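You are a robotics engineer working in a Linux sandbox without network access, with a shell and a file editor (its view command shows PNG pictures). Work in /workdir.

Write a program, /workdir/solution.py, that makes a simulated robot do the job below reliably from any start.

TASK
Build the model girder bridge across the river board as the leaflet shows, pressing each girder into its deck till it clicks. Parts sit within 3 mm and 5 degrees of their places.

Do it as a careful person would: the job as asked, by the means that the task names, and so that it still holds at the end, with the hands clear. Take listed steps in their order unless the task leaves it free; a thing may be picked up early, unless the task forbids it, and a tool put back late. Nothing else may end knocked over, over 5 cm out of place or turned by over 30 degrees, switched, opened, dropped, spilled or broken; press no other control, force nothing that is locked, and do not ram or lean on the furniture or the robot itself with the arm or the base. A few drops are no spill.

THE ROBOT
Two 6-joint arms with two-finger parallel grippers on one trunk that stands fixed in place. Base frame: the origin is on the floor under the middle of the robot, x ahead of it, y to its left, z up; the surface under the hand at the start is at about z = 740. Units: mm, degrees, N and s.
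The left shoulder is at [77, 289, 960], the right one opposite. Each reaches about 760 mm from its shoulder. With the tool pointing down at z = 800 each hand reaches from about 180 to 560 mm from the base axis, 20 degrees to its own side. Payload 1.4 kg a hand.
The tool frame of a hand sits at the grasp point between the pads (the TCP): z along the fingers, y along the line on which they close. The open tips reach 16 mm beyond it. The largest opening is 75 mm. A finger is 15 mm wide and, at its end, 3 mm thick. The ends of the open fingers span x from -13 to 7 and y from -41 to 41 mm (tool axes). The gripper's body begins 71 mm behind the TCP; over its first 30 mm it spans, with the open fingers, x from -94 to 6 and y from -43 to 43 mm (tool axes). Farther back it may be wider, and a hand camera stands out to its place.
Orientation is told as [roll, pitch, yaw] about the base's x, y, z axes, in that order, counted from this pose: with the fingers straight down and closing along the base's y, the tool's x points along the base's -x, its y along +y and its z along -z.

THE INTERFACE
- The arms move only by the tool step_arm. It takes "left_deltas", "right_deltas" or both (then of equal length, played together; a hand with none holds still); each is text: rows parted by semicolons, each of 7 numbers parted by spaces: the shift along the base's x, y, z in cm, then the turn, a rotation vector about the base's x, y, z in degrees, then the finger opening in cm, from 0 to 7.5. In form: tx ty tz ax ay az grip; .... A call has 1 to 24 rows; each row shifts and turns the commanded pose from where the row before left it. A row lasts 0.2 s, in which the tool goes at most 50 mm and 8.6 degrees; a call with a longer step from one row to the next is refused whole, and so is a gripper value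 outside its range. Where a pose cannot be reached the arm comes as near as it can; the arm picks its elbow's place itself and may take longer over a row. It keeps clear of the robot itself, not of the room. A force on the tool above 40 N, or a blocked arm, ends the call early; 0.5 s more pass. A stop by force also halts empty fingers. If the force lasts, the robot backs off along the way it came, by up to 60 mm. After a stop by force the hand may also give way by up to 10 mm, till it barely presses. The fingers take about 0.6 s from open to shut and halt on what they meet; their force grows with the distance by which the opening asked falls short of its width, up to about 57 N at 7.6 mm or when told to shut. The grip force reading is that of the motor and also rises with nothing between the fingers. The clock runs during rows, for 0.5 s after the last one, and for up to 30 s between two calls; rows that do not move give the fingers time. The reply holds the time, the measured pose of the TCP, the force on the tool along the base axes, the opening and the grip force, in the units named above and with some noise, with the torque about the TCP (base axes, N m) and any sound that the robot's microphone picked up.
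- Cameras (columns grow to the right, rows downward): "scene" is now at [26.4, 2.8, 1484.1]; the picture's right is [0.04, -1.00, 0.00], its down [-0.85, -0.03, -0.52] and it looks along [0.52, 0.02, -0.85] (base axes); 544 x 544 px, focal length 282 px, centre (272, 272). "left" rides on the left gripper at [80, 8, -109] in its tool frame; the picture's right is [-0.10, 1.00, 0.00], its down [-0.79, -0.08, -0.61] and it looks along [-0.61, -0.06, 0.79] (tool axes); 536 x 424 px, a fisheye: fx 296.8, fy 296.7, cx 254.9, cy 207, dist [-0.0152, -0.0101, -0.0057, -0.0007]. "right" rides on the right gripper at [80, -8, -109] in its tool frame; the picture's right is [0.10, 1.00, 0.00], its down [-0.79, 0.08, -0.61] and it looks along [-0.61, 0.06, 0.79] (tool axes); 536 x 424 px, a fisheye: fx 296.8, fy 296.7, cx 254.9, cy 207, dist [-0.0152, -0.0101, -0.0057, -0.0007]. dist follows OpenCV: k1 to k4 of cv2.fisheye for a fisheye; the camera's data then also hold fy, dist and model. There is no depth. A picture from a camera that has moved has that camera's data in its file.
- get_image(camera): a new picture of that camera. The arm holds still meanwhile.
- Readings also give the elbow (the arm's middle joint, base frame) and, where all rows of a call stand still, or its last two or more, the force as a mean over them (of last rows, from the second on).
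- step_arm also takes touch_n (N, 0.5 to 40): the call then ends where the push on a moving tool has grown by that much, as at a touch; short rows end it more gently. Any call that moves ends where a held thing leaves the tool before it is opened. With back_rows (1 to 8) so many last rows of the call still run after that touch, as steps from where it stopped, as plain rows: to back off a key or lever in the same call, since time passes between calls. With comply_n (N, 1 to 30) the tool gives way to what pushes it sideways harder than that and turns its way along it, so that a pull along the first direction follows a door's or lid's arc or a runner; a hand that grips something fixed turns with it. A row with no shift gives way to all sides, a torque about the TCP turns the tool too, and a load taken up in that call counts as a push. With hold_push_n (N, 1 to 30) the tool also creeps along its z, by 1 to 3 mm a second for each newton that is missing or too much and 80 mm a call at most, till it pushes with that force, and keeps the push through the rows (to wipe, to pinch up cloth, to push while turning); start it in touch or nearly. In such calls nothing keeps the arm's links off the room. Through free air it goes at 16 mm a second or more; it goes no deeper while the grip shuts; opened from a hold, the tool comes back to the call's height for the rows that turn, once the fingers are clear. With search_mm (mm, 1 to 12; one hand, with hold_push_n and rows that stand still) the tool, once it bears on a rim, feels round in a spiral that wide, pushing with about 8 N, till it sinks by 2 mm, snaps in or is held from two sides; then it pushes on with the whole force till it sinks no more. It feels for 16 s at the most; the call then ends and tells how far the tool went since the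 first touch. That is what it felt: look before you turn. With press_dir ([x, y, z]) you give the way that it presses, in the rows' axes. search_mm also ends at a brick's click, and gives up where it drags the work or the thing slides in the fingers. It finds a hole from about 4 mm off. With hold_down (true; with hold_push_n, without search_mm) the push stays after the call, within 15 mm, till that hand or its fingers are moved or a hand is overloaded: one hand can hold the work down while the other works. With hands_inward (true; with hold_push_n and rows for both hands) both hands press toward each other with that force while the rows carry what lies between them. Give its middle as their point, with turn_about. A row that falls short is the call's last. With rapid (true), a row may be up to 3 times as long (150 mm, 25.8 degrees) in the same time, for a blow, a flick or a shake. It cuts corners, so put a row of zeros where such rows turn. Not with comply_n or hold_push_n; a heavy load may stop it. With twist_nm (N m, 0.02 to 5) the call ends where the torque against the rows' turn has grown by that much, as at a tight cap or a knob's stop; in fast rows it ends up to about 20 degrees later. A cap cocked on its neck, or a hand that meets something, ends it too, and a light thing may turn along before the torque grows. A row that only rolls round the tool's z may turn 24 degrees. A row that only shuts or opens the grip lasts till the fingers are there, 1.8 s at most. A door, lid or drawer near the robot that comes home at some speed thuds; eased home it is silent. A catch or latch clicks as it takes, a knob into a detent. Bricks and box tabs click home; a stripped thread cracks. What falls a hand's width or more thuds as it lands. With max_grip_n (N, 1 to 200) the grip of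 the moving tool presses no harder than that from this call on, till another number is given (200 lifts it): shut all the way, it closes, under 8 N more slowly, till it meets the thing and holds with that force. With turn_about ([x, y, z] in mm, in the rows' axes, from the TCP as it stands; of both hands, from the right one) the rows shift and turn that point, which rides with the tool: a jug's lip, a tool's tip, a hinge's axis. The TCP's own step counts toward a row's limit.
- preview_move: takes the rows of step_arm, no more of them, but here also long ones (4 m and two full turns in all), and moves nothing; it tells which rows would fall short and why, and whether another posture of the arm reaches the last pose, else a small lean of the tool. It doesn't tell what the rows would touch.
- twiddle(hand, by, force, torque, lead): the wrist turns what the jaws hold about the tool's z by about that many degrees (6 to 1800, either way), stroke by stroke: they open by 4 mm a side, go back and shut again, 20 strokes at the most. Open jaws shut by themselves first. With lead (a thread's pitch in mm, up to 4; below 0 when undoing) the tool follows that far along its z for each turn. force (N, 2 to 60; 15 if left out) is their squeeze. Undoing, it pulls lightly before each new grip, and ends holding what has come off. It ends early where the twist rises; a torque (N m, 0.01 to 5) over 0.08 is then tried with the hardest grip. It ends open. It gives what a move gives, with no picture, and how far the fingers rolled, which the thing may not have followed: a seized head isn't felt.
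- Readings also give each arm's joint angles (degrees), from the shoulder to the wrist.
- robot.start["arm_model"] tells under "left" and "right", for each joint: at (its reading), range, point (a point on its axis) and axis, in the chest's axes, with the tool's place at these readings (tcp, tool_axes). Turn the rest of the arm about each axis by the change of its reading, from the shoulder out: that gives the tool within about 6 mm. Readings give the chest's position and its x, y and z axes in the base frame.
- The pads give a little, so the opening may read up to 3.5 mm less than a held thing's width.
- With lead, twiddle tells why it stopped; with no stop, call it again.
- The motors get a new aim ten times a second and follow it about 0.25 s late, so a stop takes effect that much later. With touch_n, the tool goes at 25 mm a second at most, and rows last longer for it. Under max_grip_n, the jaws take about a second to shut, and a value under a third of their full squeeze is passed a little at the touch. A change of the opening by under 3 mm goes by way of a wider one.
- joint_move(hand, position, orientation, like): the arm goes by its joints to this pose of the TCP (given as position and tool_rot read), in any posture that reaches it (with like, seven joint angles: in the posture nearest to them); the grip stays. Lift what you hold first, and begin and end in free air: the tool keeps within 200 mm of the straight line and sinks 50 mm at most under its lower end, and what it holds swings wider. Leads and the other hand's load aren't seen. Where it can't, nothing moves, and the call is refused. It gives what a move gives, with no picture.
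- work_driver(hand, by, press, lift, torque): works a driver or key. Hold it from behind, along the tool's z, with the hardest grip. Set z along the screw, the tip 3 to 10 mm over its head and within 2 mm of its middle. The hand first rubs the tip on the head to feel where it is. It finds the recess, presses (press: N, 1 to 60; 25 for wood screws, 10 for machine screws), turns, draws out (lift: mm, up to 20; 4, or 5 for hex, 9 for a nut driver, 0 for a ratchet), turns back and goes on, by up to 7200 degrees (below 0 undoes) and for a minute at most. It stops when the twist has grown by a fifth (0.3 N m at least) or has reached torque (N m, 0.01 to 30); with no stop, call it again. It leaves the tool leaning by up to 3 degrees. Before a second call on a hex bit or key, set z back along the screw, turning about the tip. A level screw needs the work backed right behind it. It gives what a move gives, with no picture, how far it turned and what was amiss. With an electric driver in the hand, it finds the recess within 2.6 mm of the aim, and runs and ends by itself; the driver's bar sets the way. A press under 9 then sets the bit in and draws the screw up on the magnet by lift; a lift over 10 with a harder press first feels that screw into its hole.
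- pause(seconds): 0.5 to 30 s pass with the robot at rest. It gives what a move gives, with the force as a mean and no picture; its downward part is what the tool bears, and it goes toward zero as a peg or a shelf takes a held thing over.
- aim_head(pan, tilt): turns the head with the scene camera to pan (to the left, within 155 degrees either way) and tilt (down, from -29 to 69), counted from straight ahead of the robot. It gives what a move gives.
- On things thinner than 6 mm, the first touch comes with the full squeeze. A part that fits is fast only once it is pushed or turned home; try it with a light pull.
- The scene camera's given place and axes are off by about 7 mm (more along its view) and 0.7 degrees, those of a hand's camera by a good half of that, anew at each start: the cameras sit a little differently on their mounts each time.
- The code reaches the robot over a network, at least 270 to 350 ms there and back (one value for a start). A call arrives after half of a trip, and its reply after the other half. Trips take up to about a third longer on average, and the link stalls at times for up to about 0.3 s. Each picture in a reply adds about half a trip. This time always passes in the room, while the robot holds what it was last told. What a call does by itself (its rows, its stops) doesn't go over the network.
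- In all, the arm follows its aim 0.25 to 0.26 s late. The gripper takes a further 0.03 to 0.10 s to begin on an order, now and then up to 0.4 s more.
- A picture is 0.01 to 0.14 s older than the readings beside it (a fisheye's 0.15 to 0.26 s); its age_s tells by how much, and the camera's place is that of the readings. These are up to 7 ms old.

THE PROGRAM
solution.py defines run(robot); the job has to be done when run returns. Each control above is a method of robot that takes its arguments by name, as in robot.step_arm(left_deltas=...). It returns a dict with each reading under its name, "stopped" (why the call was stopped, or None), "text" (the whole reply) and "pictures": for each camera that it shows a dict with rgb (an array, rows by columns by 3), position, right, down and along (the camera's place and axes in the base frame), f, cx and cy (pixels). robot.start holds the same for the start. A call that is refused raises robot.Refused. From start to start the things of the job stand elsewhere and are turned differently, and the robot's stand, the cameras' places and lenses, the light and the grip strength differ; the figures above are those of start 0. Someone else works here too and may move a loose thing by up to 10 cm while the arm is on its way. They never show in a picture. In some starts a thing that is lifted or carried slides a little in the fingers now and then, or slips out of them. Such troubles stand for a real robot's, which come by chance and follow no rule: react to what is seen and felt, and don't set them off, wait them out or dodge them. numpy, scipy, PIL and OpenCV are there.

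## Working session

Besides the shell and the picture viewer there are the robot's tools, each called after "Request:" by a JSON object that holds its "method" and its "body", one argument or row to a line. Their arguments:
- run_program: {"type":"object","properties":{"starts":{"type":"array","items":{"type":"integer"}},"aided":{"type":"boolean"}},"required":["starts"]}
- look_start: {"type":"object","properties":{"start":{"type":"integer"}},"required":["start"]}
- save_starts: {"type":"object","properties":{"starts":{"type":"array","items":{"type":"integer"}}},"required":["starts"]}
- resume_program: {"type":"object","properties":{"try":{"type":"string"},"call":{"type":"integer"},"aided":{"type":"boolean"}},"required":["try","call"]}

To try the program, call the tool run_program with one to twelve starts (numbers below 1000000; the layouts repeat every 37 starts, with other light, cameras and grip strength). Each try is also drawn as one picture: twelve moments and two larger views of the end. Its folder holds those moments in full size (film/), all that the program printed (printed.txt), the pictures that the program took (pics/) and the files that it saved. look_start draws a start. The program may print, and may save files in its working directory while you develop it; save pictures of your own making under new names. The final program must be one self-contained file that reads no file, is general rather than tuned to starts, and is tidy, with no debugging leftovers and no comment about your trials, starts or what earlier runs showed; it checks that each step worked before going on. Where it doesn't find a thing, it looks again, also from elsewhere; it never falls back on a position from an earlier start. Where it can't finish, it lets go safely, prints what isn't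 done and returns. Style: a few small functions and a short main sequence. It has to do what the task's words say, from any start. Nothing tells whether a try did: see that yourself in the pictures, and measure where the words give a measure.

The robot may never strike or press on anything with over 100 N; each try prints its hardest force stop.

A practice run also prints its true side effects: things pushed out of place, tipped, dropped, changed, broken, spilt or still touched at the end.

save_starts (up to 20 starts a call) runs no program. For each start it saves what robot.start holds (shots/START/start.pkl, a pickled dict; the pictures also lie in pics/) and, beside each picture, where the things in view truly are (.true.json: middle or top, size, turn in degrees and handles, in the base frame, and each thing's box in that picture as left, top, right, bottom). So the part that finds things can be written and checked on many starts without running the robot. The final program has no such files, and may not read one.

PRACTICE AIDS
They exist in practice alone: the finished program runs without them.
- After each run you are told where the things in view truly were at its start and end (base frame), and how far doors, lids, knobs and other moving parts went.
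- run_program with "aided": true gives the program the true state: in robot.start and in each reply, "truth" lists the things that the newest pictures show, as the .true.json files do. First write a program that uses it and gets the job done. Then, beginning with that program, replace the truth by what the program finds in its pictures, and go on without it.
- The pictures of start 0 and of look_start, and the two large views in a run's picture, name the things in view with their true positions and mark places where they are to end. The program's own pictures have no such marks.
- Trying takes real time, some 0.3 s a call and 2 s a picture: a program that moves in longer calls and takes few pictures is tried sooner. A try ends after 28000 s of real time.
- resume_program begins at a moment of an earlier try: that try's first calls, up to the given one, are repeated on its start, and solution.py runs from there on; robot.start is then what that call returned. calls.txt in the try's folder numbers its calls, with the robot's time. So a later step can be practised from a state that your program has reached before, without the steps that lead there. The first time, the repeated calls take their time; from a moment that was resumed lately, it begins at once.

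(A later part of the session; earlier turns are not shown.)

```bash
cd /workdir; cat src/80_skills.py src/85_boards.py src/87_mishaps.py src/90_job.py
```

```text
# ---------------------------------------------------------------- taking and placing

def check(site, eyes, *parts, wary=False, lenient=False):
    """Brings the places of the parts up to date by the given hands' cameras.

    If wary, it also looks round for loose parts. If lenient, they may be out of sight.
    """
    if any(arm.held and not arm.holds() for arm in site.arms):
        raise Trouble(f'the {site.part.name} slipped out of the fingers')
    views = [look(arm) for arm in eyes]
    for part in parts:
        before = part.pose()
        seen = [wary and not part.parent and find(site, view, part, middle_of(part), 110) or see(site, view, part)
                for view in views]
        moved = norm(gap(before, part.pose())[:3]) > 20 and not part.holder()
        if moved or not (any(seen) or lenient or part.seated or part.parent is site.rack):
            raise Trouble(f'the {part.name} is not where it was')


def watch(part):
    """Brings the free hand to where its camera sees the held part from the side."""
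    return gaze(part.parent.other, middle_of(part), 250, 30, held=part)


def cheapest(site, part, costs):
    """The arm and the grasp with the least cost."""
    if costs.min() == np.inf:
        raise Trouble(f'the {part.name} cannot be reached')
    side, grasp = part.tried = np.unravel_index(costs.argmin(), costs.shape)
    return site.arms[side], grasp


def guide(site, arm, part, grasp):
    """Guides the open hand onto a part by eye."""
    def tool(way):
        return backed(part.pose() @ part.kind.grasps[grasp], way)

    make_way(arm)
    arm.opening = part.kind.openings[grasp]
    arm.swing(tool(50))
    aims = [site.rack, part] if part.parent is site.rack else [part]
    check(site, [arm], *aims, wary=True)
    for way in 22, 0:
        arm.move(tool(way))
        check(site, [arm], *aims, lenient=not way or bool(part.parent))
    arm.move(tool(0))


def pinch(site, arm, part, grasp):
    guide(site, arm, part, grasp)
    arm.grip(0, part.kind.squeeze)
    if not arm.grips(part, grasp):
        raise Trouble(f'the fingers missed the {part.name}')


def let_go(arm):
    """Opens the hand and draws it back."""
    arm.relax()
    arm.held = None
    arm.grip(arm.width + 16)
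    tools = [backed(arm.pose(), way) for way in (55, 45, 35, 27)]
    arm.slide(next((tool for tool in tools if arm.margin(tool) > 0), tools[-1]))


def pick(site, part, costs):
    """Takes a part from where it lies, or from the other hand."""
    arm, grasp = cheapest(site, part, costs)
    pinch(site, arm, part, grasp)
    part.attach(arm, 1.5)
    arm.held, part.grasp = part, grasp
    if arm.other.held:
        let_go(arm.other)
    else:
        arm.slide(raised(arm.pose(), 28))
    if part.name != 'girder':
        check(site, [arm], part)


class Landing:
    """The setting down of a held part onto a place on a base."""

    def __init__(self, site, part, base, place, depth):
        self.site, self.part, self.base, self.place, self.depth = site, part, base, place, depth
        self.arm, self.eyes, self.aim = part.parent, [part.parent], np.zeros(2)

    def tool(self, height, aside=(0, 0), tilt=(0, 0)):
        return self.base.pose() @ self.place @ pose((*self.aim + aside, height), spin('xy', tilt)) @ inv(self.part.local)

    def pushing(self, tool, force):
        """The command under which the part, at this tool pose, presses down with a force."""
        return self.arm.joints_for(tool) + self.arm.strain((tool @ self.part.local)[:3, 3], (0, 0, -force))

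    def miss(self, eyes):
        """Looks how far the part is off its place."""
        check(self.site, eyes, *dict.fromkeys([self.site.river, self.base, self.part]))
        return gap(np.eye(4), inv(self.base.pose() @ self.place) @ self.part.pose())

    def approach(self):
        make_way(self.arm)
        self.arm.swing(self.tool(self.depth + 22))
        if self.part.name not in MASONRY:
            self.eyes.insert(0, watch(self.part))
        check(self.site, self.eyes[:1], self.site.river, self.part, wary=True)

    def hover(self, height, *slant):
        self.arm.slide(self.tool(height + 8, *slant))
        self.miss(self.eyes)
        tool = self.tool(0)[None]
        if min(self.arm.margin(tool), hand_room(tool, self.arm.width, self.site.obstacles())) < -5:
            raise Trouble(f'the {self.part.name} has turned in the fingers')
        for above in 4.5, 2, 0:
            self.arm.move(self.tool(height + above, *slant), 99)

    def lower(self):
        self.hover(self.depth + 1.5)
        self.arm.go(self.arm.joints_for(self.tool(-4)), pace=3)

    def feed(self, side):
        """Lowers a girder lightly: straight, or tilted to a side and drawn along till its tabs catch in their slots."""
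        ahead = abs(side) * np.sign(self.part.local[2, 1])
        drag, tilt = 2 * np.array([side, ahead]), np.array([-2.5 * ahead, 5 * side])
        low = self.depth + 2.4 * abs(side)
        self.hover(low + 1.5, -drag, tilt)
        tools = (self.tool(low, -drag, tilt), self.tool(low - 1, 1.5 * drag, tilt),
                 self.tool(self.depth - 2, 1.5 * drag, tilt * (0, 1)), self.tool(self.depth - 3))
        keys = [self.arm.rest] + [self.pushing(tool, 1.7) for tool in tools]
        self.arm.play(np.vstack([np.linspace(a, b, 4 + 2 * abs(side))[1:] for a, b in zip(keys, keys[1:])]))

    def press(self):
        """Presses a girder down, harder and harder, till it clicks or is seen to be all the way down."""
        self.aim = np.zeros(2)
        for force in 3, 7, 14:
            if not self.part.clicked:
                self.arm.go(self.pushing(self.tool(0), force), pace=5)
        self.part.clicked = self.part.clicked or self.miss(self.eyes[:1])[2] < 1.8

    def settle(self, attempt):
        """One try at getting the part all the way down. A miss shifts the aim of the next."""
        girder = self.part.name == 'girder'
        side = (0, 1, 0, -1)[attempt % 4] * girder
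        self.feed(side) if girder else self.lower()
        miss = np.zeros(6) if self.part.clicked else self.miss(self.eyes[:1])
        if girder and miss[2] < self.depth - .5:
            self.press()
        elif not side:
            self.aim = np.clip(.6 * (self.aim - miss[:2]), -1.5, 1.5)
        self.arm.relax()
        return self.part.clicked if girder else miss[2] < 2.5

    def release(self):
        """Lets go, and makes sure that the part has stayed behind."""
        arm, part, hold = self.arm, self.part, self.part.local
        part.attach(self.site.river, 1)
        let_go(arm)
        try:
            self.miss(self.eyes[:1])
        except Trouble:
            arm.grip(0, part.kind.squeeze)
            if arm.grips(part, part.grasp):
                arm.held = part
                part.attach(arm, 3, hold)
            raise


def set_down(site, part, base, place, depth):
    landing = Landing(site, part, base, place, depth)
    landing.approach()
    if not any(landing.settle(attempt) for attempt in range(10)):
        raise Trouble(f'the {part.name} does not go onto its place')
    landing.release()


def hand_over(site, part, route, place):
    giver = part.parent
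    make_way(giver)
    giver.swing(place @ inv(part.local))
    check(site, [watch(part)], part)
    costs = meeting_costs(site, part, part.pose()[None])[:, 0] + route.onward + part.kind.clash[part.grasp]
    costs[site.arms.index(giver)] = np.inf
    pick(site, part, costs)


def filled(site, name, base, seat):
    """Whether a part sits right on a seat. If so, it counts as built in from now on."""
    for part in site.parts[name]:
        for turn in part.kind.turns:
            place = base.pose() @ seat @ flat(0, 0, 0, turn)
            miss = gap(place, part.pose())
            near = norm(miss[:2]) < 4.5 and abs(miss[2]) < 2.7 + 3 * part.clicked and norm(miss[3:]) < 4
            if near and part.known and not part.holder() and (part.clicked or name != 'girder'):
                part.attach(site.river, .3, inv(site.river.pose()) @ place)
                part.seated = True
                return True
    return False


def install(site, name, base, seat):
    """Brings the handiest part of a kind to a seat on a base."""
    def pick_costs(part):
        return hold_costs(site, part, part.pose()[None])[:, 0] + route.onward

    if not any(arm.held for arm in site.arms):
        search(site, site.parts[name])
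    if filled(site, name, base, seat):
        return
    parts = [part for part in site.parts[name] if part.known and not (part.seated or part.clicked)]
    if not parts:
        raise Trouble(f'no {name} was found')
    route = Route(site, parts[0], base, seat)
    site.part = part = min(parts, key=lambda part: -1 if part.holder() else pick_costs(part).min())
    if part.parent is site.rack and pick_costs(part).min() > route.onward.min() + 35:
        shift(site, site.rack, max(site.rack.pose()[0, 3] - 28, 400))
        site.part = part
    for _ in range(5):
        if not part.holder():
            pick(site, part, pick_costs(part))
        part.grasp = part.kind.nearest(inv(part.local), part.kind.widths[part.grasp])
        stop, place = route.stops[route.options[site.arms.index(part.parent), :, part.grasp].argmin()]
        if stop == 'meeting':
            hand_over(site, part, route, place)
        elif stop == 'rest':
            set_down(site, part, site.river, place, 0)
            part.attach(None, 1)
        else:
            set_down(site, part, base, place, part.kind.depth)
            break
    if not filled(site, name, base, seat):
        raise Trouble(f'the {name} does not sit right')
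# ---------------------------------------------------------------- moving the boards

def drag(site, arm, board, goal):
    """Slides a board along x step by step, with a force that grows while it sticks."""
    start, way, force = arm.pose(), np.sign(goal - board.pose()[0, 3]), 1.5
    for _ in range(40):
        before, step = arm.pose(), min(way * (goal - board.pose()[0, 3]), 9 - 3 * way)
        if step < 2.5:
            return
        tool = pose((before[0, 3] - start[0, 3] + way * step, 0, 0)) @ start
        arm.go(arm.joints_for(tool) + arm.strain(before[:3, 3], force * np.array([way, 0, .25 * (way > 0)])), pace=20)
        moved = gap(before, arm.pose())[:3] * (1, 1, 0)
        force = min(force + 1.5 * (way * moved[0] < step / 2), 17)
        board.local = pose(moved) @ board.local
        board.loosen((2, 2, 0, 0, 0, .5))
        check(site, [arm], board)


def shift(site, board, *goals):
    """Slides a board to each of the goals in turn. It is held by a peg or a rail, or else pushed at its side."""
    kind, site.part, way = board.kind, board, goals[0] - board.pose()[0, 3]
    costs = hold_costs(site, board, board.pose()[None])[:, 0] + kind.costs + kind.doubts
    costs += [effort(arm, pose((way, 0, 0)) @ board.pose() @ kind.grasps) for arm in site.arms]
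    costs += 30 - clearance(load_points(raised(board.pose(), 55) @ kind.grasps, PAD[None]), board.group()[1:])
    if board is site.river:
        costs += np.where(kind.firm == (way < 0), 5 * np.abs(kind.grasps[:, 0, 1]) + 3 * kind.grasps[:, 2, 2], np.inf)
    arm, grasp = cheapest(site, board, costs)
    (pinch if kind.firm[grasp] else guide)(site, arm, board, grasp)
    for goal in goals:
        drag(site, arm, board, goal)
    let_go(arm)
    if abs(board.pose()[0, 3] - goals[-1]) > 14:
        raise Trouble(f'the {board.name} does not slide')


def river_limit(site):
    """The farthest x of the river board at which each arm still reaches the far girder of its own span."""
    girder, home = site.parts['girder'][0], site.river.home
    for x in range(556, 520, -3):
        seats = pose((x - home[0, 3], 0, 0)) @ home @ [flat(23.5, 92 * side, 78) for side in SIGNS]
        costs = (hold_costs(site, girder, seats, 25) + girder.kind.costs)[..., girder.kind.firm].min(-1)
        if costs.diagonal().max() < 6 or x < home[0, 3] - 82:
            break
    return x


def draw_near(site, board, wish, limit):
    """Draws a far board toward the wished x, and a little back again to leave room beside it.

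    It goes no farther from its place than it may stay, unless it would then lie beyond the limit.
    """
    if board.known:
        goal = min(max(board.home[0, 3] - 38, wish), limit)
        if board.pose()[0, 3] > min(goal + 12, limit + 3):
            shift(site, board, goal - 13, goal)


def put_back(site, board):
    """Slides a board back if it lies too far before the place where it was found."""
    if board.home is not None:
        board.known = spot_tray(site) if board is site.tray else relocate(site, board)
        search(site, [board])
        if board.known and board.pose()[0, 3] < board.home[0, 3] - 43:
            shift(site, board, board.home[0, 3] - 28)
# ---------------------------------------------------------------- mishaps

def relocate(site, part):
    part.attach(None, 2)
    part.known = find(site, gaze_at(site, part), part, middle_of(part), 120) or part is site.river
    return part.known


def give_up_rack(site):
    """Without the rack, its girders have to be looked for one by one."""
    for girder in site.rack.group()[1:]:
        girder.attach(None, 2)
        girder.known = False


def lay_aside(site, arm):
    """Puts the held part down on a free spot nearby."""
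    points = carry(arm.held.pose(), arm.held.points[::3])
    shifts = grid(range(-200, 1, 40), range(-160, 161, 40), [TABLE + 14 - points[:, 2].min()])
    tools = pose(shifts) @ arm.pose()
    room = np.minimum(hand_room(tools, arm.width, site.obstacles()), clearance(points + shifts[:, None], site.obstacles()))
    tool = tools[(effort(arm, tools) - room + norm(shifts, axis=1) / 100).argmin()]
    arm.swing(raised(tool, 30))
    arm.slide(raised(tool, -8))
    let_go(arm)


def recover(site):
    """Brings the hands clear after a mishap and looks for the part in work.

    If a hand still holds it, it is only lifted; after several mishaps in a row it is put down, to be taken anew.
    """
    part = site.part
    part.doubt_grasp()
    for arm in site.arms:
        if arm.opening < 75 and (part.clicked or not arm.holds()):
            let_go(arm)
    for arm in site.arms:
        if arm.held:
            arm.relax()
            arm.slide(raised(arm.pose(), 25))
            if site.mishaps % 5:
                return
            lay_aside(site, arm)
    if site.rack in (part, part.parent) and not relocate(site, site.rack):
        give_up_rack(site)
    elif not (part.seated or part.parent is site.rack and see(site, gaze_at(site, part), part)):
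        relocate(site, part)


def persist(site, action, *jobs):
    """Does an action for each job. After a mishap it recovers and tries again, with empty hands on another job first."""
    waiting = list(jobs)
    while waiting:
        try:
            if site.mishaps:
                recover(site)
                if not any(arm.held for arm in site.arms):
                    waiting.append(waiting.pop(0))
            action(site, *waiting[0])
            waiting, site.mishaps = waiting[1:], 0
        except Trouble as trouble:
            site.mishaps += 1
            if site.mishaps > 14:
                raise
            print(f'Trying again: {trouble}.')


def withdraw(site):
    """Empties both hands and takes them away from the work."""
    for arm in site.arms:
        with suppress(Trouble):
            if arm.holds() and not arm.held.clicked:
                lay_aside(site, arm)
        with suppress(Trouble):
            if arm.held or arm.opening == 0:
                let_go(arm)
            park(arm)
# ---------------------------------------------------------------- the job

def get_bearings(site):
    """Measures where each camera sits on its hand, finds the boards, and learns each arm's errors from the river board."""
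    river = site.river
    for arm in site.arms:
        site.match(View(site.robot.start['pictures'][arm.name], arm.camera), [arm.hand], .2)
    river.known = any(find(site, view, river, (550, 0), 200) for view in overviews(site))
    if not river.known:
        raise Trouble('the river board was not found')
    site.leaflet.local = pose(river.pose()[:3, 3])
    for arm in site.arms:
        for y, way, lean, turn in (40, 330, 10, 0), (150, 220, 10, -50), (150, 220, 10, 50), (90, 200, 40, 0):
            see(site, look(gaze(arm, carry(river.pose(), (0, y * arm.side, 20)), way, lean, turn)), river)
    river.home = river.pose()
    if spot_tray(site):
        site.tray.home = site.tray.pose()


def survey(site, names, x, y):
    """Finds the loose parts of some kinds, starting where the kit keeps them beside the river board."""
    parts = [part for name in names for part in site.parts[name] if not part.known]
    for part in parts:
        part.local = site.river.home @ pose((x, y, 0))
    search(site, parts)


def find_rack(site):
    for x, girder in zip((-75, -25, 25, 75), site.parts['girder']):
        girder.attach(site.rack, (.5, 2, .3, .2, 1.5, .3), flat(x, 0, 7))
        girder.known = True
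    survey(site, ['rack'], -100, -370)
    if site.rack.known:
        site.rack.home = site.rack.pose()
    else:
        give_up_rack(site)


def inspect(site):
    """Looks over the whole bridge with both hands."""
    unseen = [part for parts in site.parts.values() for part in parts if part.seated]
    for arm in site.arms:
        for y, lean in (50, 45), (140, 20):
            view = look(gaze(arm, carry(site.river.pose(), (0, y * arm.side, 90)), 260, lean))
            see(site, view, site.river)
            unseen = [part for part in unseen if not see(site, view, part)]
    if unseen:
        raise Trouble(f'the {unseen[0].name} is not seen in its place')


def build(site):
    """The steps of the leaflet: abutments and footing, pier, decks, far girders, near girders, bracings."""
    def girders(x):
        return [('girder', deck, flat(x * np.sign(deck.local[0, 0]), 0, 2)) for deck in decks]

    river, rack = site.river, site.rack
    persist(site, draw_near, (river, 535, river_limit(site)))
    persist(site, find_rack, ())
    persist(site, survey, (['deck', 'bracing'], -200, 0), (MASONRY, -130, 370))
    persist(site, install, ('abutment', river, flat(0, -182.6, 20, 180)), ('abutment', river, flat(0, 182.6, 20)),
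            ('footing', river, flat(0, 0, 20)))
    persist(site, install, ('pier', river, flat(0, 0, 40)))
    persist(site, install, *[('deck', river, flat(0, 92 * sign, 76)) for sign in SIGNS])
    decks = sorted(site.parts['deck'], key=lambda deck: -deck.pose()[:2, 3] @ (1, .05))
    persist(site, install, *girders(23.5))
    persist(site, draw_near, (rack, 475, 483))
    persist(site, install, *girders(-23.5))
    persist(site, install, *[('bracing', deck, flat(0, 0, 75)) for deck in decks])
    persist(site, put_back, [rack], [river])
    persist(site, put_back, [site.tray])


def run(robot):
    site = Site(robot)
    try:
        get_bearings(site)
        build(site)
        inspect(site)
        print('The bridge is built.')
    except (Trouble, robot.Refused) as trouble:
        missing = [part.name for name, parts in site.parts.items() for part in parts if not (part.seated or name in BOARDS)]
        print(f'Stopped, as {trouble}. Not yet built in: {", ".join(missing) or "nothing"}.')
    finally:
        withdraw(site)
```

```bash
cd /workdir; cat dev/hooks.py
```

```text
# ================= dev hooks
import pickle as _pk, time as _time, os as _os
np.set_printoptions(precision=2,suppress=True,linewidth=200,formatter={'float':lambda v:('%.1f'%v).replace('-0.0','0').replace('.0','')})
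class D: steps=[]; truth={}; calls=0; n=0; views=[]; t=0; view=None; cheat=False; site=None; t0=_time.process_time(); log=[]; draw=True
NAMES={'river board':'river board','rack':'girder board','tray':'deck board','abutment':'stone abutment','footing':'pointed pier footing','pier':'stone pier','deck':'bridge deck','girder':'lattice girder','bracing':'top bracing'}
_logf=open('log.txt','w'); _print=print
def print(*a,**k): _print(*a,**k,file=_logf,flush=True)
class Spy:
    def __init__(s,robot): s.r=robot; s.start=robot.start; s.Refused=robot.Refused
    def __getattr__(s,name):
        def call(**k):
            r=getattr(s.r,name)(**k); D.calls+=1; D.t=r.get('t',D.t)
            if r.get('truth'): D.truth=r['truth']
            if r.get('stopped'): print('   STOP',D.calls,r['stopped'])
            extra=[l for l in r['text'].split('\n') if not l.startswith(('t:','left_','right_','chest','head','taken','left joints','right joints','stops so far','every row','stopped in'))]
            if name=='step_arm': D.steps.append((D.calls,k,{a:b for a,b in r.items() if a not in('pictures','text','truth')}))
            if extra: print('   TEXT',D.calls,extra)
            return r
        return call
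def true_poses(name):
    out=[]
    for t in D.truth:
        if t['name']==NAMES[name]:
            out.append(flat(*t['centre'][:2],t['foot_top_z'][0],t['yaw']+90))
    return out
def overlay(view):
    site=D.site; im=cv2.resize(np.clip(view.lens['rgb']*min(2.,200/np.percentile(view.lens['rgb'],95)),0,255).astype('u1'),None,fx=2,fy=2,interpolation=cv2.INTER_CUBIC)
    for pts,col in getattr(view,'marks',[]):
        for u,v in pts:
            cv2.circle(im,(int((u*2+.5)*8),int((v*2+.5)*8)),7,col,-1,cv2.LINE_AA,3)
    cv2.putText(im,'%d %s'%(view.no,getattr(view,'said','')),(5,im.shape[0]-8),0,.6,(255,255,0),2)
    cv2.imwrite('o%03d.jpg'%view.no,im[...,::-1],[1,85])
_vinit=View.__init__
def _init(s,picture,camera,covers=()):
    _vinit(s,picture,camera,covers); s.no=D.calls; s.marks=[]; s.said=''
    if not D.calls: s.no=900+D.n; D.n+=1
    s.rec=dict(no=s.no,picture=picture,place=s.place,local=camera.local,tint=camera.tint,truth=D.truth,fits=[],arm=getattr(camera.parent,'name',None),joints=getattr(camera.parent,'joints',None),width=getattr(camera.parent,'width',None))
    D.views.append(s.rec)
View.__init__=_init
_match=World.match
def _m(s,view,bodies,least=.4):
    q=_match(s,view,bodies,least); D.log.append('%.2f/%d'%(s.support.mean(),q)); return q
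World.match=_m
def terr(part):
    P=part.pose(); best=None
    for t in D.truth:
        if t['name']==NAMES[part.name]:
            c=carry(P,np.mean([np.min([s.low for s in part.solids],0),np.max([s.high for s in part.solids],0)],0)); d=c-t['centre']
            if best is None or norm(d)<norm(best[:3]): best=np.r_[d,(yaw_of(P)-t['yaw'])%180-90].round(1)
    return best
_choose=choose
def choose(site,view,b,options,least):
    D.log=[]; before=inv(view.camera.pose())@b.pose(); C=view.camera.pose()
    ok=_choose(site,view,b,options,least); view.place=view.camera.pose(); after=inv(view.place)@b.pose()
    print('  #%d %s %s %s d%s err%s'%(view.no,b.name,'ok' if ok else 'NO',' '.join(D.log),gap(C@before,C@after).round(1),terr(b) if ok else ''))
    bodies=b.group(); view.rec['place']=view.place; view.rec['fits'].append((b.name,ok,[(x.name,x.pose()) for x in bodies])); view.rec['bodies']=[(x.name,x.pose()) for x in dict.fromkeys(site.bodies()+[b]*ok)]
    if D.draw:
        for x in bodies if ok or b.known else []: view.marks.append((view.project(view.outline(x,list(dict.fromkeys(site.bodies()+bodies)))[0]),(0,255,0) if ok else (255,0,255)))
        view.said+=' %s%s'%(b.name[:5],'' if ok else '?'); overlay(view)
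    return ok
_move=Arm.move
def _mv(s,tool,*a,**k):
    c=D.calls; r=_move(s,tool,*a,**k); print('  move',s.name,D.calls,'calls',D.calls-c,'miss',gap(s.pose(),tool).round(1),'F',s.force,'q3 %.0f'%s.joints[2]); return r
Arm.move=_mv
_swing=Arm.swing
def _sw(s,tool,*a,**k):
    r=_swing(s,tool,*a,**k); print('  swing',s.name,D.calls,'at',tool[:3,3],'miss',gap(s.pose(),tool),'q',s.joints.round(0)); return r
Arm.swing=_sw
_sinit=Site.__init__
def _si(s,robot): _sinit(s,robot); D.site=s
Site.__init__=_si
_run=run
def run(robot):
    robot=Spy(robot); _pk.dump(robot.start,open('start.pkl','wb'))
    try: (globals().get('trial') or _run)(robot)
    except Exception as e:
        import traceback; print(traceback.format_exc()); _print('ENDED',repr(e)[:150])
    finally:
        for v in D.views: v['picture']=dict(v['picture'],rgb=cv2.imencode('.jpg',v['picture']['rgb'],[1,96])[1])
        _pk.dump(D.views,open('views.pkl','wb')); _pk.dump(D.steps,open('steps.pkl','wb')); _print('calls',D.calls,'t',D.t,'cpu %.0f'%(_time.process_time()-D.t0))
        if D.site:
            for a in D.site.arms: print(a.name,gap(a.foot,a.parent.pose()),a.local,gap(a.bracket,a.camera.local))

_install=install
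def install(site,name,base,seat):
    print('== install',name,seat[:3,3],'call',D.calls,'t',D.t,'cpu %.0f'%(_time.process_time()-D.t0)); return _install(site,name,base,seat)

class Abort(Exception): pass
_recover=recover; D.troubles=0
def recover(site):
    D.troubles+=1
    print('   TRUTH',[(t['centre'],t['yaw'],t['tilt']) for t in D.truth if t['name']==NAMES[site.part.name]])
    if D.troubles>7 or D.calls>1400: raise Abort('too many troubles')
    _recover(site)
    print('   TRUTH',[(t['centre'],t['yaw'],t['tilt']) for t in D.truth if t['name']==NAMES[site.part.name]])
_search=search; D.lost=0
def search(site,parts):
    _search(site,parts)
    if not all(p.known for p in parts):
        D.lost+=1; print('   LOST',[p.name for p in parts if not p.known])
        if D.lost>1: raise Abort('not found')

_cheapest=cheapest
def cheapest(site,part,costs):
    arm,g=_cheapest(site,part,costs); G=part.kind.grasps[g]
    print('  take',part.name,arm.name,g,costs.min().round(1),carry(G,PAD),*(part.pose()@G)[:3,:3].T[[0,2]]); return arm,g
_miss=Landing.miss
def _ms(s,eyes):
    m=_miss(s,eyes); print('   miss',D.calls,m,s.arm.force); return m
Landing.miss=_ms
_settle=Landing.settle
def _st(s,n):
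    r=_settle(s,n); print('   settle',n,r,s.aim); return r
Landing.settle=_st
_drag=drag
def drag(site,arm,board,goal):
    c=D.calls; _drag(site,arm,board,goal); print('   dragged',board.name,'goal %.0f'%goal,board.pose()[:3,3],'yaw %.1f'%yaw_of(board.pose()),'calls',D.calls-c,arm.rest-arm.joints,arm.force,arm.pose()[:3,3])
_withdraw=withdraw
def withdraw(site):
    import sys
    if sys.exc_info()[0] is None: _withdraw(site)
    _print('troubles',D.troubles,'seated',sum(p.seated for ps in site.parts.values() for p in ps))
```

```bash
cd /workdir; sed -n 368,437p runs/028_start25/log.txt | cut -c1-220
```

```text
   TEXT 402 ['heard: snap']
   settle 3 True [0 0]
  #407 river board ok 0.69/568 0.70/568 0.69/567 d[0.1 0.1 0 0 0 0] err[-2.7 4 0.5 -0.4]
  #407 deck ok 0.63/166 0.63/166 d[0 -0.1 0 0 0 0] err[-2.6 3.9 1.1 -0.2]
  #407 girder ok 0.78/173 0.78/173 0.78/173 d[0.1 0.1 -0.1 0 0.1 0.1] err[-3.8 3.1 0.7 -0.4]
   miss 407 [-0.5 -0.2 1.1 -0.1 -0.2 -0.1] [-7 -2.4 -0.1]
== install girder [23.5 0 2] call 407 t 798.1 cpu 194
  take girder right 32 4.5 [0 -47 67] [0.2 0.9 0.5] [0.1 0.5 -0.9]
  swing left 410 at [270 440 975] miss [-0.6 -0.2 -0.9 0.6 0.5 0.1] q [33 5 10 74 1 -3]
  swing right 413 at [483.6 -375.1 865.6] miss [-0.6 0.6 1.9 0.8 -0.4 -0.3] q [-26 47 -15 63 28 69]
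  #414 rack ok 0.62/144 0.62/144 0.62/145 0.62/145 0.28/-108 0.11/-268 0.09/-254 0.08/-351 0.17/-169 d[0.8 -1.9 0.7 -0.1 -0.2 -0.2] err[-8.2 2.7 0.7 -1]
  #414 girder ok 0.64/19 0.64/18 0.64/18 d[0 0 0 0 0 0] err[-7.3 2.8 0.5 -1]
  move right 416 calls 2 miss [0.7 0.1 0.5 -0.1 -0.1 0.2] F [1 -0.9 0.8] q3 -10
  #417 rack ok 0.63/288 0.63/289 0.63/288 d[0.4 1.6 0.1 0.1 -0.1 0.2] err[-8.1 2.7 0.6 -1]
  #417 girder ok 0.61/17 0.61/17 0.61/17 d[0 0 0 0 0 0] err[-7.3 2.8 0.5 -1]
  move right 420 calls 3 miss [-0.9 -0.1 -0.6 -0.2 0.1 0.2] F [5.3 -2.9 -1.4] q3 -8
  #421 rack ok 0.63/313 0.63/312 0.63/312 d[0.2 -1.6 0.7 -0.1 -0.1 -0.1] err[-8.2 2.7 0.6 -1]
  #421 girder ok 0.57/15 0.56/14 0.55/14 d[0 0 0 0 0 0] err[-7.3 2.7 0.5 -1]
  move right 422 calls 1 miss [0.4 -1.1 -0.8 -0.1 -0.1 0.2] F [4.4 -1.9 -1.1] q3 -8
  swing right 426 at [556.2 -60.2 923.4] miss [2 1.2 -0.2 0.2 0.2 -0.2] q [13 53 -41 65 30 105]
  swing left 428 at [457.1 9.9 956.2] miss [1.7 -0.8 -0.1 0.1 0.3 -0.2] q [-41 18 10 14 19 -18]
  #429 river board ok 0.67/377 0.67/377 0.67/376 0.67/375 0.45/17 0.51/87 0.67/377 0.11/-498 0.47/26 d[0.8 -0.7 0.5 -0.1 -0.2 0.2] err[-2.7 3.9 0.5 -0.3]
  #429 girder ok 0.77/193 0.77/193 0.78/193 d[-3.7 -1.8 -2.2 -0.3 0.3 -0.2] err[-4.3 3.1 -0.4 -0.5]
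  #431 river board ok 0.69/626 0.69/627 0.69/626 d[0 0.2 0 0 0 0.1] err[-2.6 4 0.5 -0.2]
  #432 river board ok 0.74/425 0.74/425 0.73/424 d[-0.7 0.1 -2.9 -0.3 0.1 -0.1] err[-2.7 4.1 0.5 -0.3]
  #431 deck ok 0.72/267 0.71/266 d[0 -0.1 0 0 0 0] err[-4.2 3.8 0.1 -0.4]
  #432 deck ok 0.76/215 0.76/216 d[0 -0.1 0.2 0.1 0 0] err[-4.2 3.8 0.1 -0.4]
  #431 girder ok 0.77/192 0.77/191 0.77/191 d[-0.2 -0.7 0.1 -0.1 0.1 0] err[-4.6 4.1 -0.2 -0.5]
  #432 girder ok 0.62/13 0.62/13 0.68/14 d[0.5 -0.2 -0.3 0 0.6 -0.1] err[-3.6 3.9 -0.4 -0.6]
   miss 432 [3.2 -1.2 20.9 -0.2 -0.1 -0.2] [-7.6 -1.1 -2.4]
  move right 433 calls 1 miss [0.3 -0.5 3.6 0.3 -0.6 0] F [-3.8 -0.7 -2.2] q3 -40
  move right 434 calls 1 miss [-1.1 -0.3 0.3 -0.1 0 0.1] F [8 0.8 1.2] q3 -39
  move right 435 calls 1 miss [0.8 0.8 0.2 -0.1 0.1 0.2] F [8.3 1.2 -0.6] q3 -37
  #437 river board ok 0.67/596 0.67/595 0.67/596 d[0.3 -0.4 0.3 0 0 0] err[-2.6 4 0.5 -0.3]
  #437 deck ok 0.69/241 0.70/243 d[0 -0.1 0 0 0 0] err[-4.3 4.5 0.1 -0.4]
  #437 girder ok 0.77/189 0.77/188 0.77/189 d[-0.7 0.3 0.7 0.1 0 0] err[-4 3.6 0.2 -0.3]
   miss 437 [-0.3 -0.7 7.6 -0.6 0 0.1] [-0.9 0 1.1]
   settle 0 False [0.2 0.4]
  #440 river board ok 0.65/571 0.65/570 0.65/570 d[-0.2 0.2 -0.2 0 0 -0.1] err[-2.6 4 0.5 -0.3]
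  #443 river board ok 0.21/-103 0.71/445 0.71/434 d[10.3 1.3 4 -0.1 0.5 0] err[4.7 5.1 0.5 0.5]
  #440 deck NO 0.22/-50 0.21/-53 d[0 0 0 0 0 0] err
  #443 deck ok 0.76/282 0.76/287 d[0.1 -0.1 0.4 0.1 -0.1 0] err[4.7 4.7 0.6 0.3]
  #440 girder ok 0.11/-73 0.16/-51 0.30/0 0.19/-36 0.21/-32 0.13/-59 0.17/-41 0.32/7 0.14/-58 0.20/-34 0.21/-34 0.13/-66 0.19/-36 0.31/5 0.12/-64 0.20/-36 0.13/-64 0.13/-64 0.15/-54 0.13/-66 0.12/-72 d[-1.1 -8.4 -28 0.9 
  #443 girder ok 0.71/26 0.72/26 0.73/26 d[0.8 -0.3 -0.3 0 0.9 0] err[5.7 -3.6 -28.8 0.6]
   miss 443 [17.8 -1.6 -5.4 0.7 -1 0.1] [-10.7 -1.9 -3.4]
  move right 444 calls 1 miss [-0.5 1 6.2 -1.6 6.7 0] F [-13.9 -2 -6.1] q3 -63
   TEXT 445 ['right hand out of reach, approached as far as the arm can: row 2 (row 2: joint 4 at its end (1 is at the shoulder); short by 5.0 mm and 2.0 degrees)']
Trying again: the right arm was sent out of reach.
   TRUTH [([565.0, 169.0, 859.0], -91.0, 0), ([556.0, -9.0, 898.0], -91.0, 3), ([555.0, -314.0, 787.0], -100.0, 0), ([604.0, -323.0, 787.0], -100.0, 0)]
   TEXT 447 ['right hand out of reach, approached as far as the arm can: row 2 (row 2: joint 4 at its end (1 is at the shoulder); short by 8.0 mm and 0.0 degrees)']
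Trying again: the right arm was sent out of reach.
   TRUTH [([565.0, 169.0, 859.0], -91.0, 0), ([551.0, -11.0, 892.0], -91.0, 4), ([555.0, -314.0, 787.0], -100.0, 0), ([604.0, -323.0, 787.0], -100.0, 0)]
   TEXT 449 ['right hand out of reach, approached as far as the arm can: row 2 (row 2: joint 4 at its end (1 is at the shoulder); short by 9.0 mm and 0.0 degrees)']
Trying again: the right arm was sent out of reach.
   TRUTH [([565.0, 169.0, 859.0], -91.0, 0), ([545.0, -12.0, 897.0], -91.0, 5), ([555.0, -314.0, 787.0], -100.0, 0), ([604.0, -323.0, 787.0], -100.0, 0)]
   TEXT 451 ['right hand out of reach, approached as far as the arm can: row 2 (row 2: joint 4 at its end (1 is at the shoulder); short by 10.0 mm and 0.0 degrees)']
Trying again: the right arm was sent out of reach.
   TRUTH [([565.0, 169.0, 859.0], -91.0, 0), ([541.0, -13.0, 904.0], -91.0, 6), ([555.0, -314.0, 787.0], -100.0, 0), ([604.0, -323.0, 787.0], -100.0, 0)]
   TEXT 453 ['right hand out of reach, approached as far as the arm can: row 2 (row 2: joint 4 at its end (1 is at the shoulder); short by 9.0 mm and 0.0 degrees)']
Trying again: the right arm was sent out of reach.
   TRUTH [([565.0, 169.0, 859.0], -91.0, 0), ([542.0, -12.0, 910.0], -92.0, 5), ([555.0, -314.0, 787.0], -100.0, 0), ([604.0, -323.0, 787.0], -100.0, 0)]
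   TEXT 455 ['right hand out of reach, approached as far as the arm can: row 2 (row 2: joint 4 at its end (1 is at the shoulder); short by 9.0 mm and 0.0 degrees)']
Trying again: the right arm was sent out of reach.
   TRUTH [([565.0, 169.0, 859.0], -91.0, 0), ([538.0, -13.0, 918.0], -92.0, 5), ([555.0, -314.0, 787.0], -100.0, 0), ([604.0, -323.0, 787.0], -100.0, 0)]
   TEXT 457 ['right hand out of reach, approached as far as the arm can: row 2 (row 2: joint 4 at its end (1 is at the shoulder); short by 10.0 mm and 0.0 degrees)']
Trying again: the right arm was sent out of reach.
   TRUTH [([565.0, 169.0, 859.0], -91.0, 0), ([533.0, -14.0, 925.0], -92.0, 6), ([555.0, -314.0, 787.0], -100.0, 0), ([604.0, -323.0, 787.0], -100.0, 0)]
   TEXT 459 ['right hand out of reach, approached as far as the arm can: row 2 (row 2: joint 4 at its end (1 is at the shoulder); short by 11.0 mm and 0.0 degrees)']
Trying again: the right arm was sent out of reach.
   TRUTH [([565.0, 169.0, 859.0], -91.0, 0), ([529.0, -15.0, 931.0], -92.0, 6), ([555.0, -314.0, 787.0], -100.0, 0), ([604.0, -323.0, 787.0], -100.0, 0)]
```

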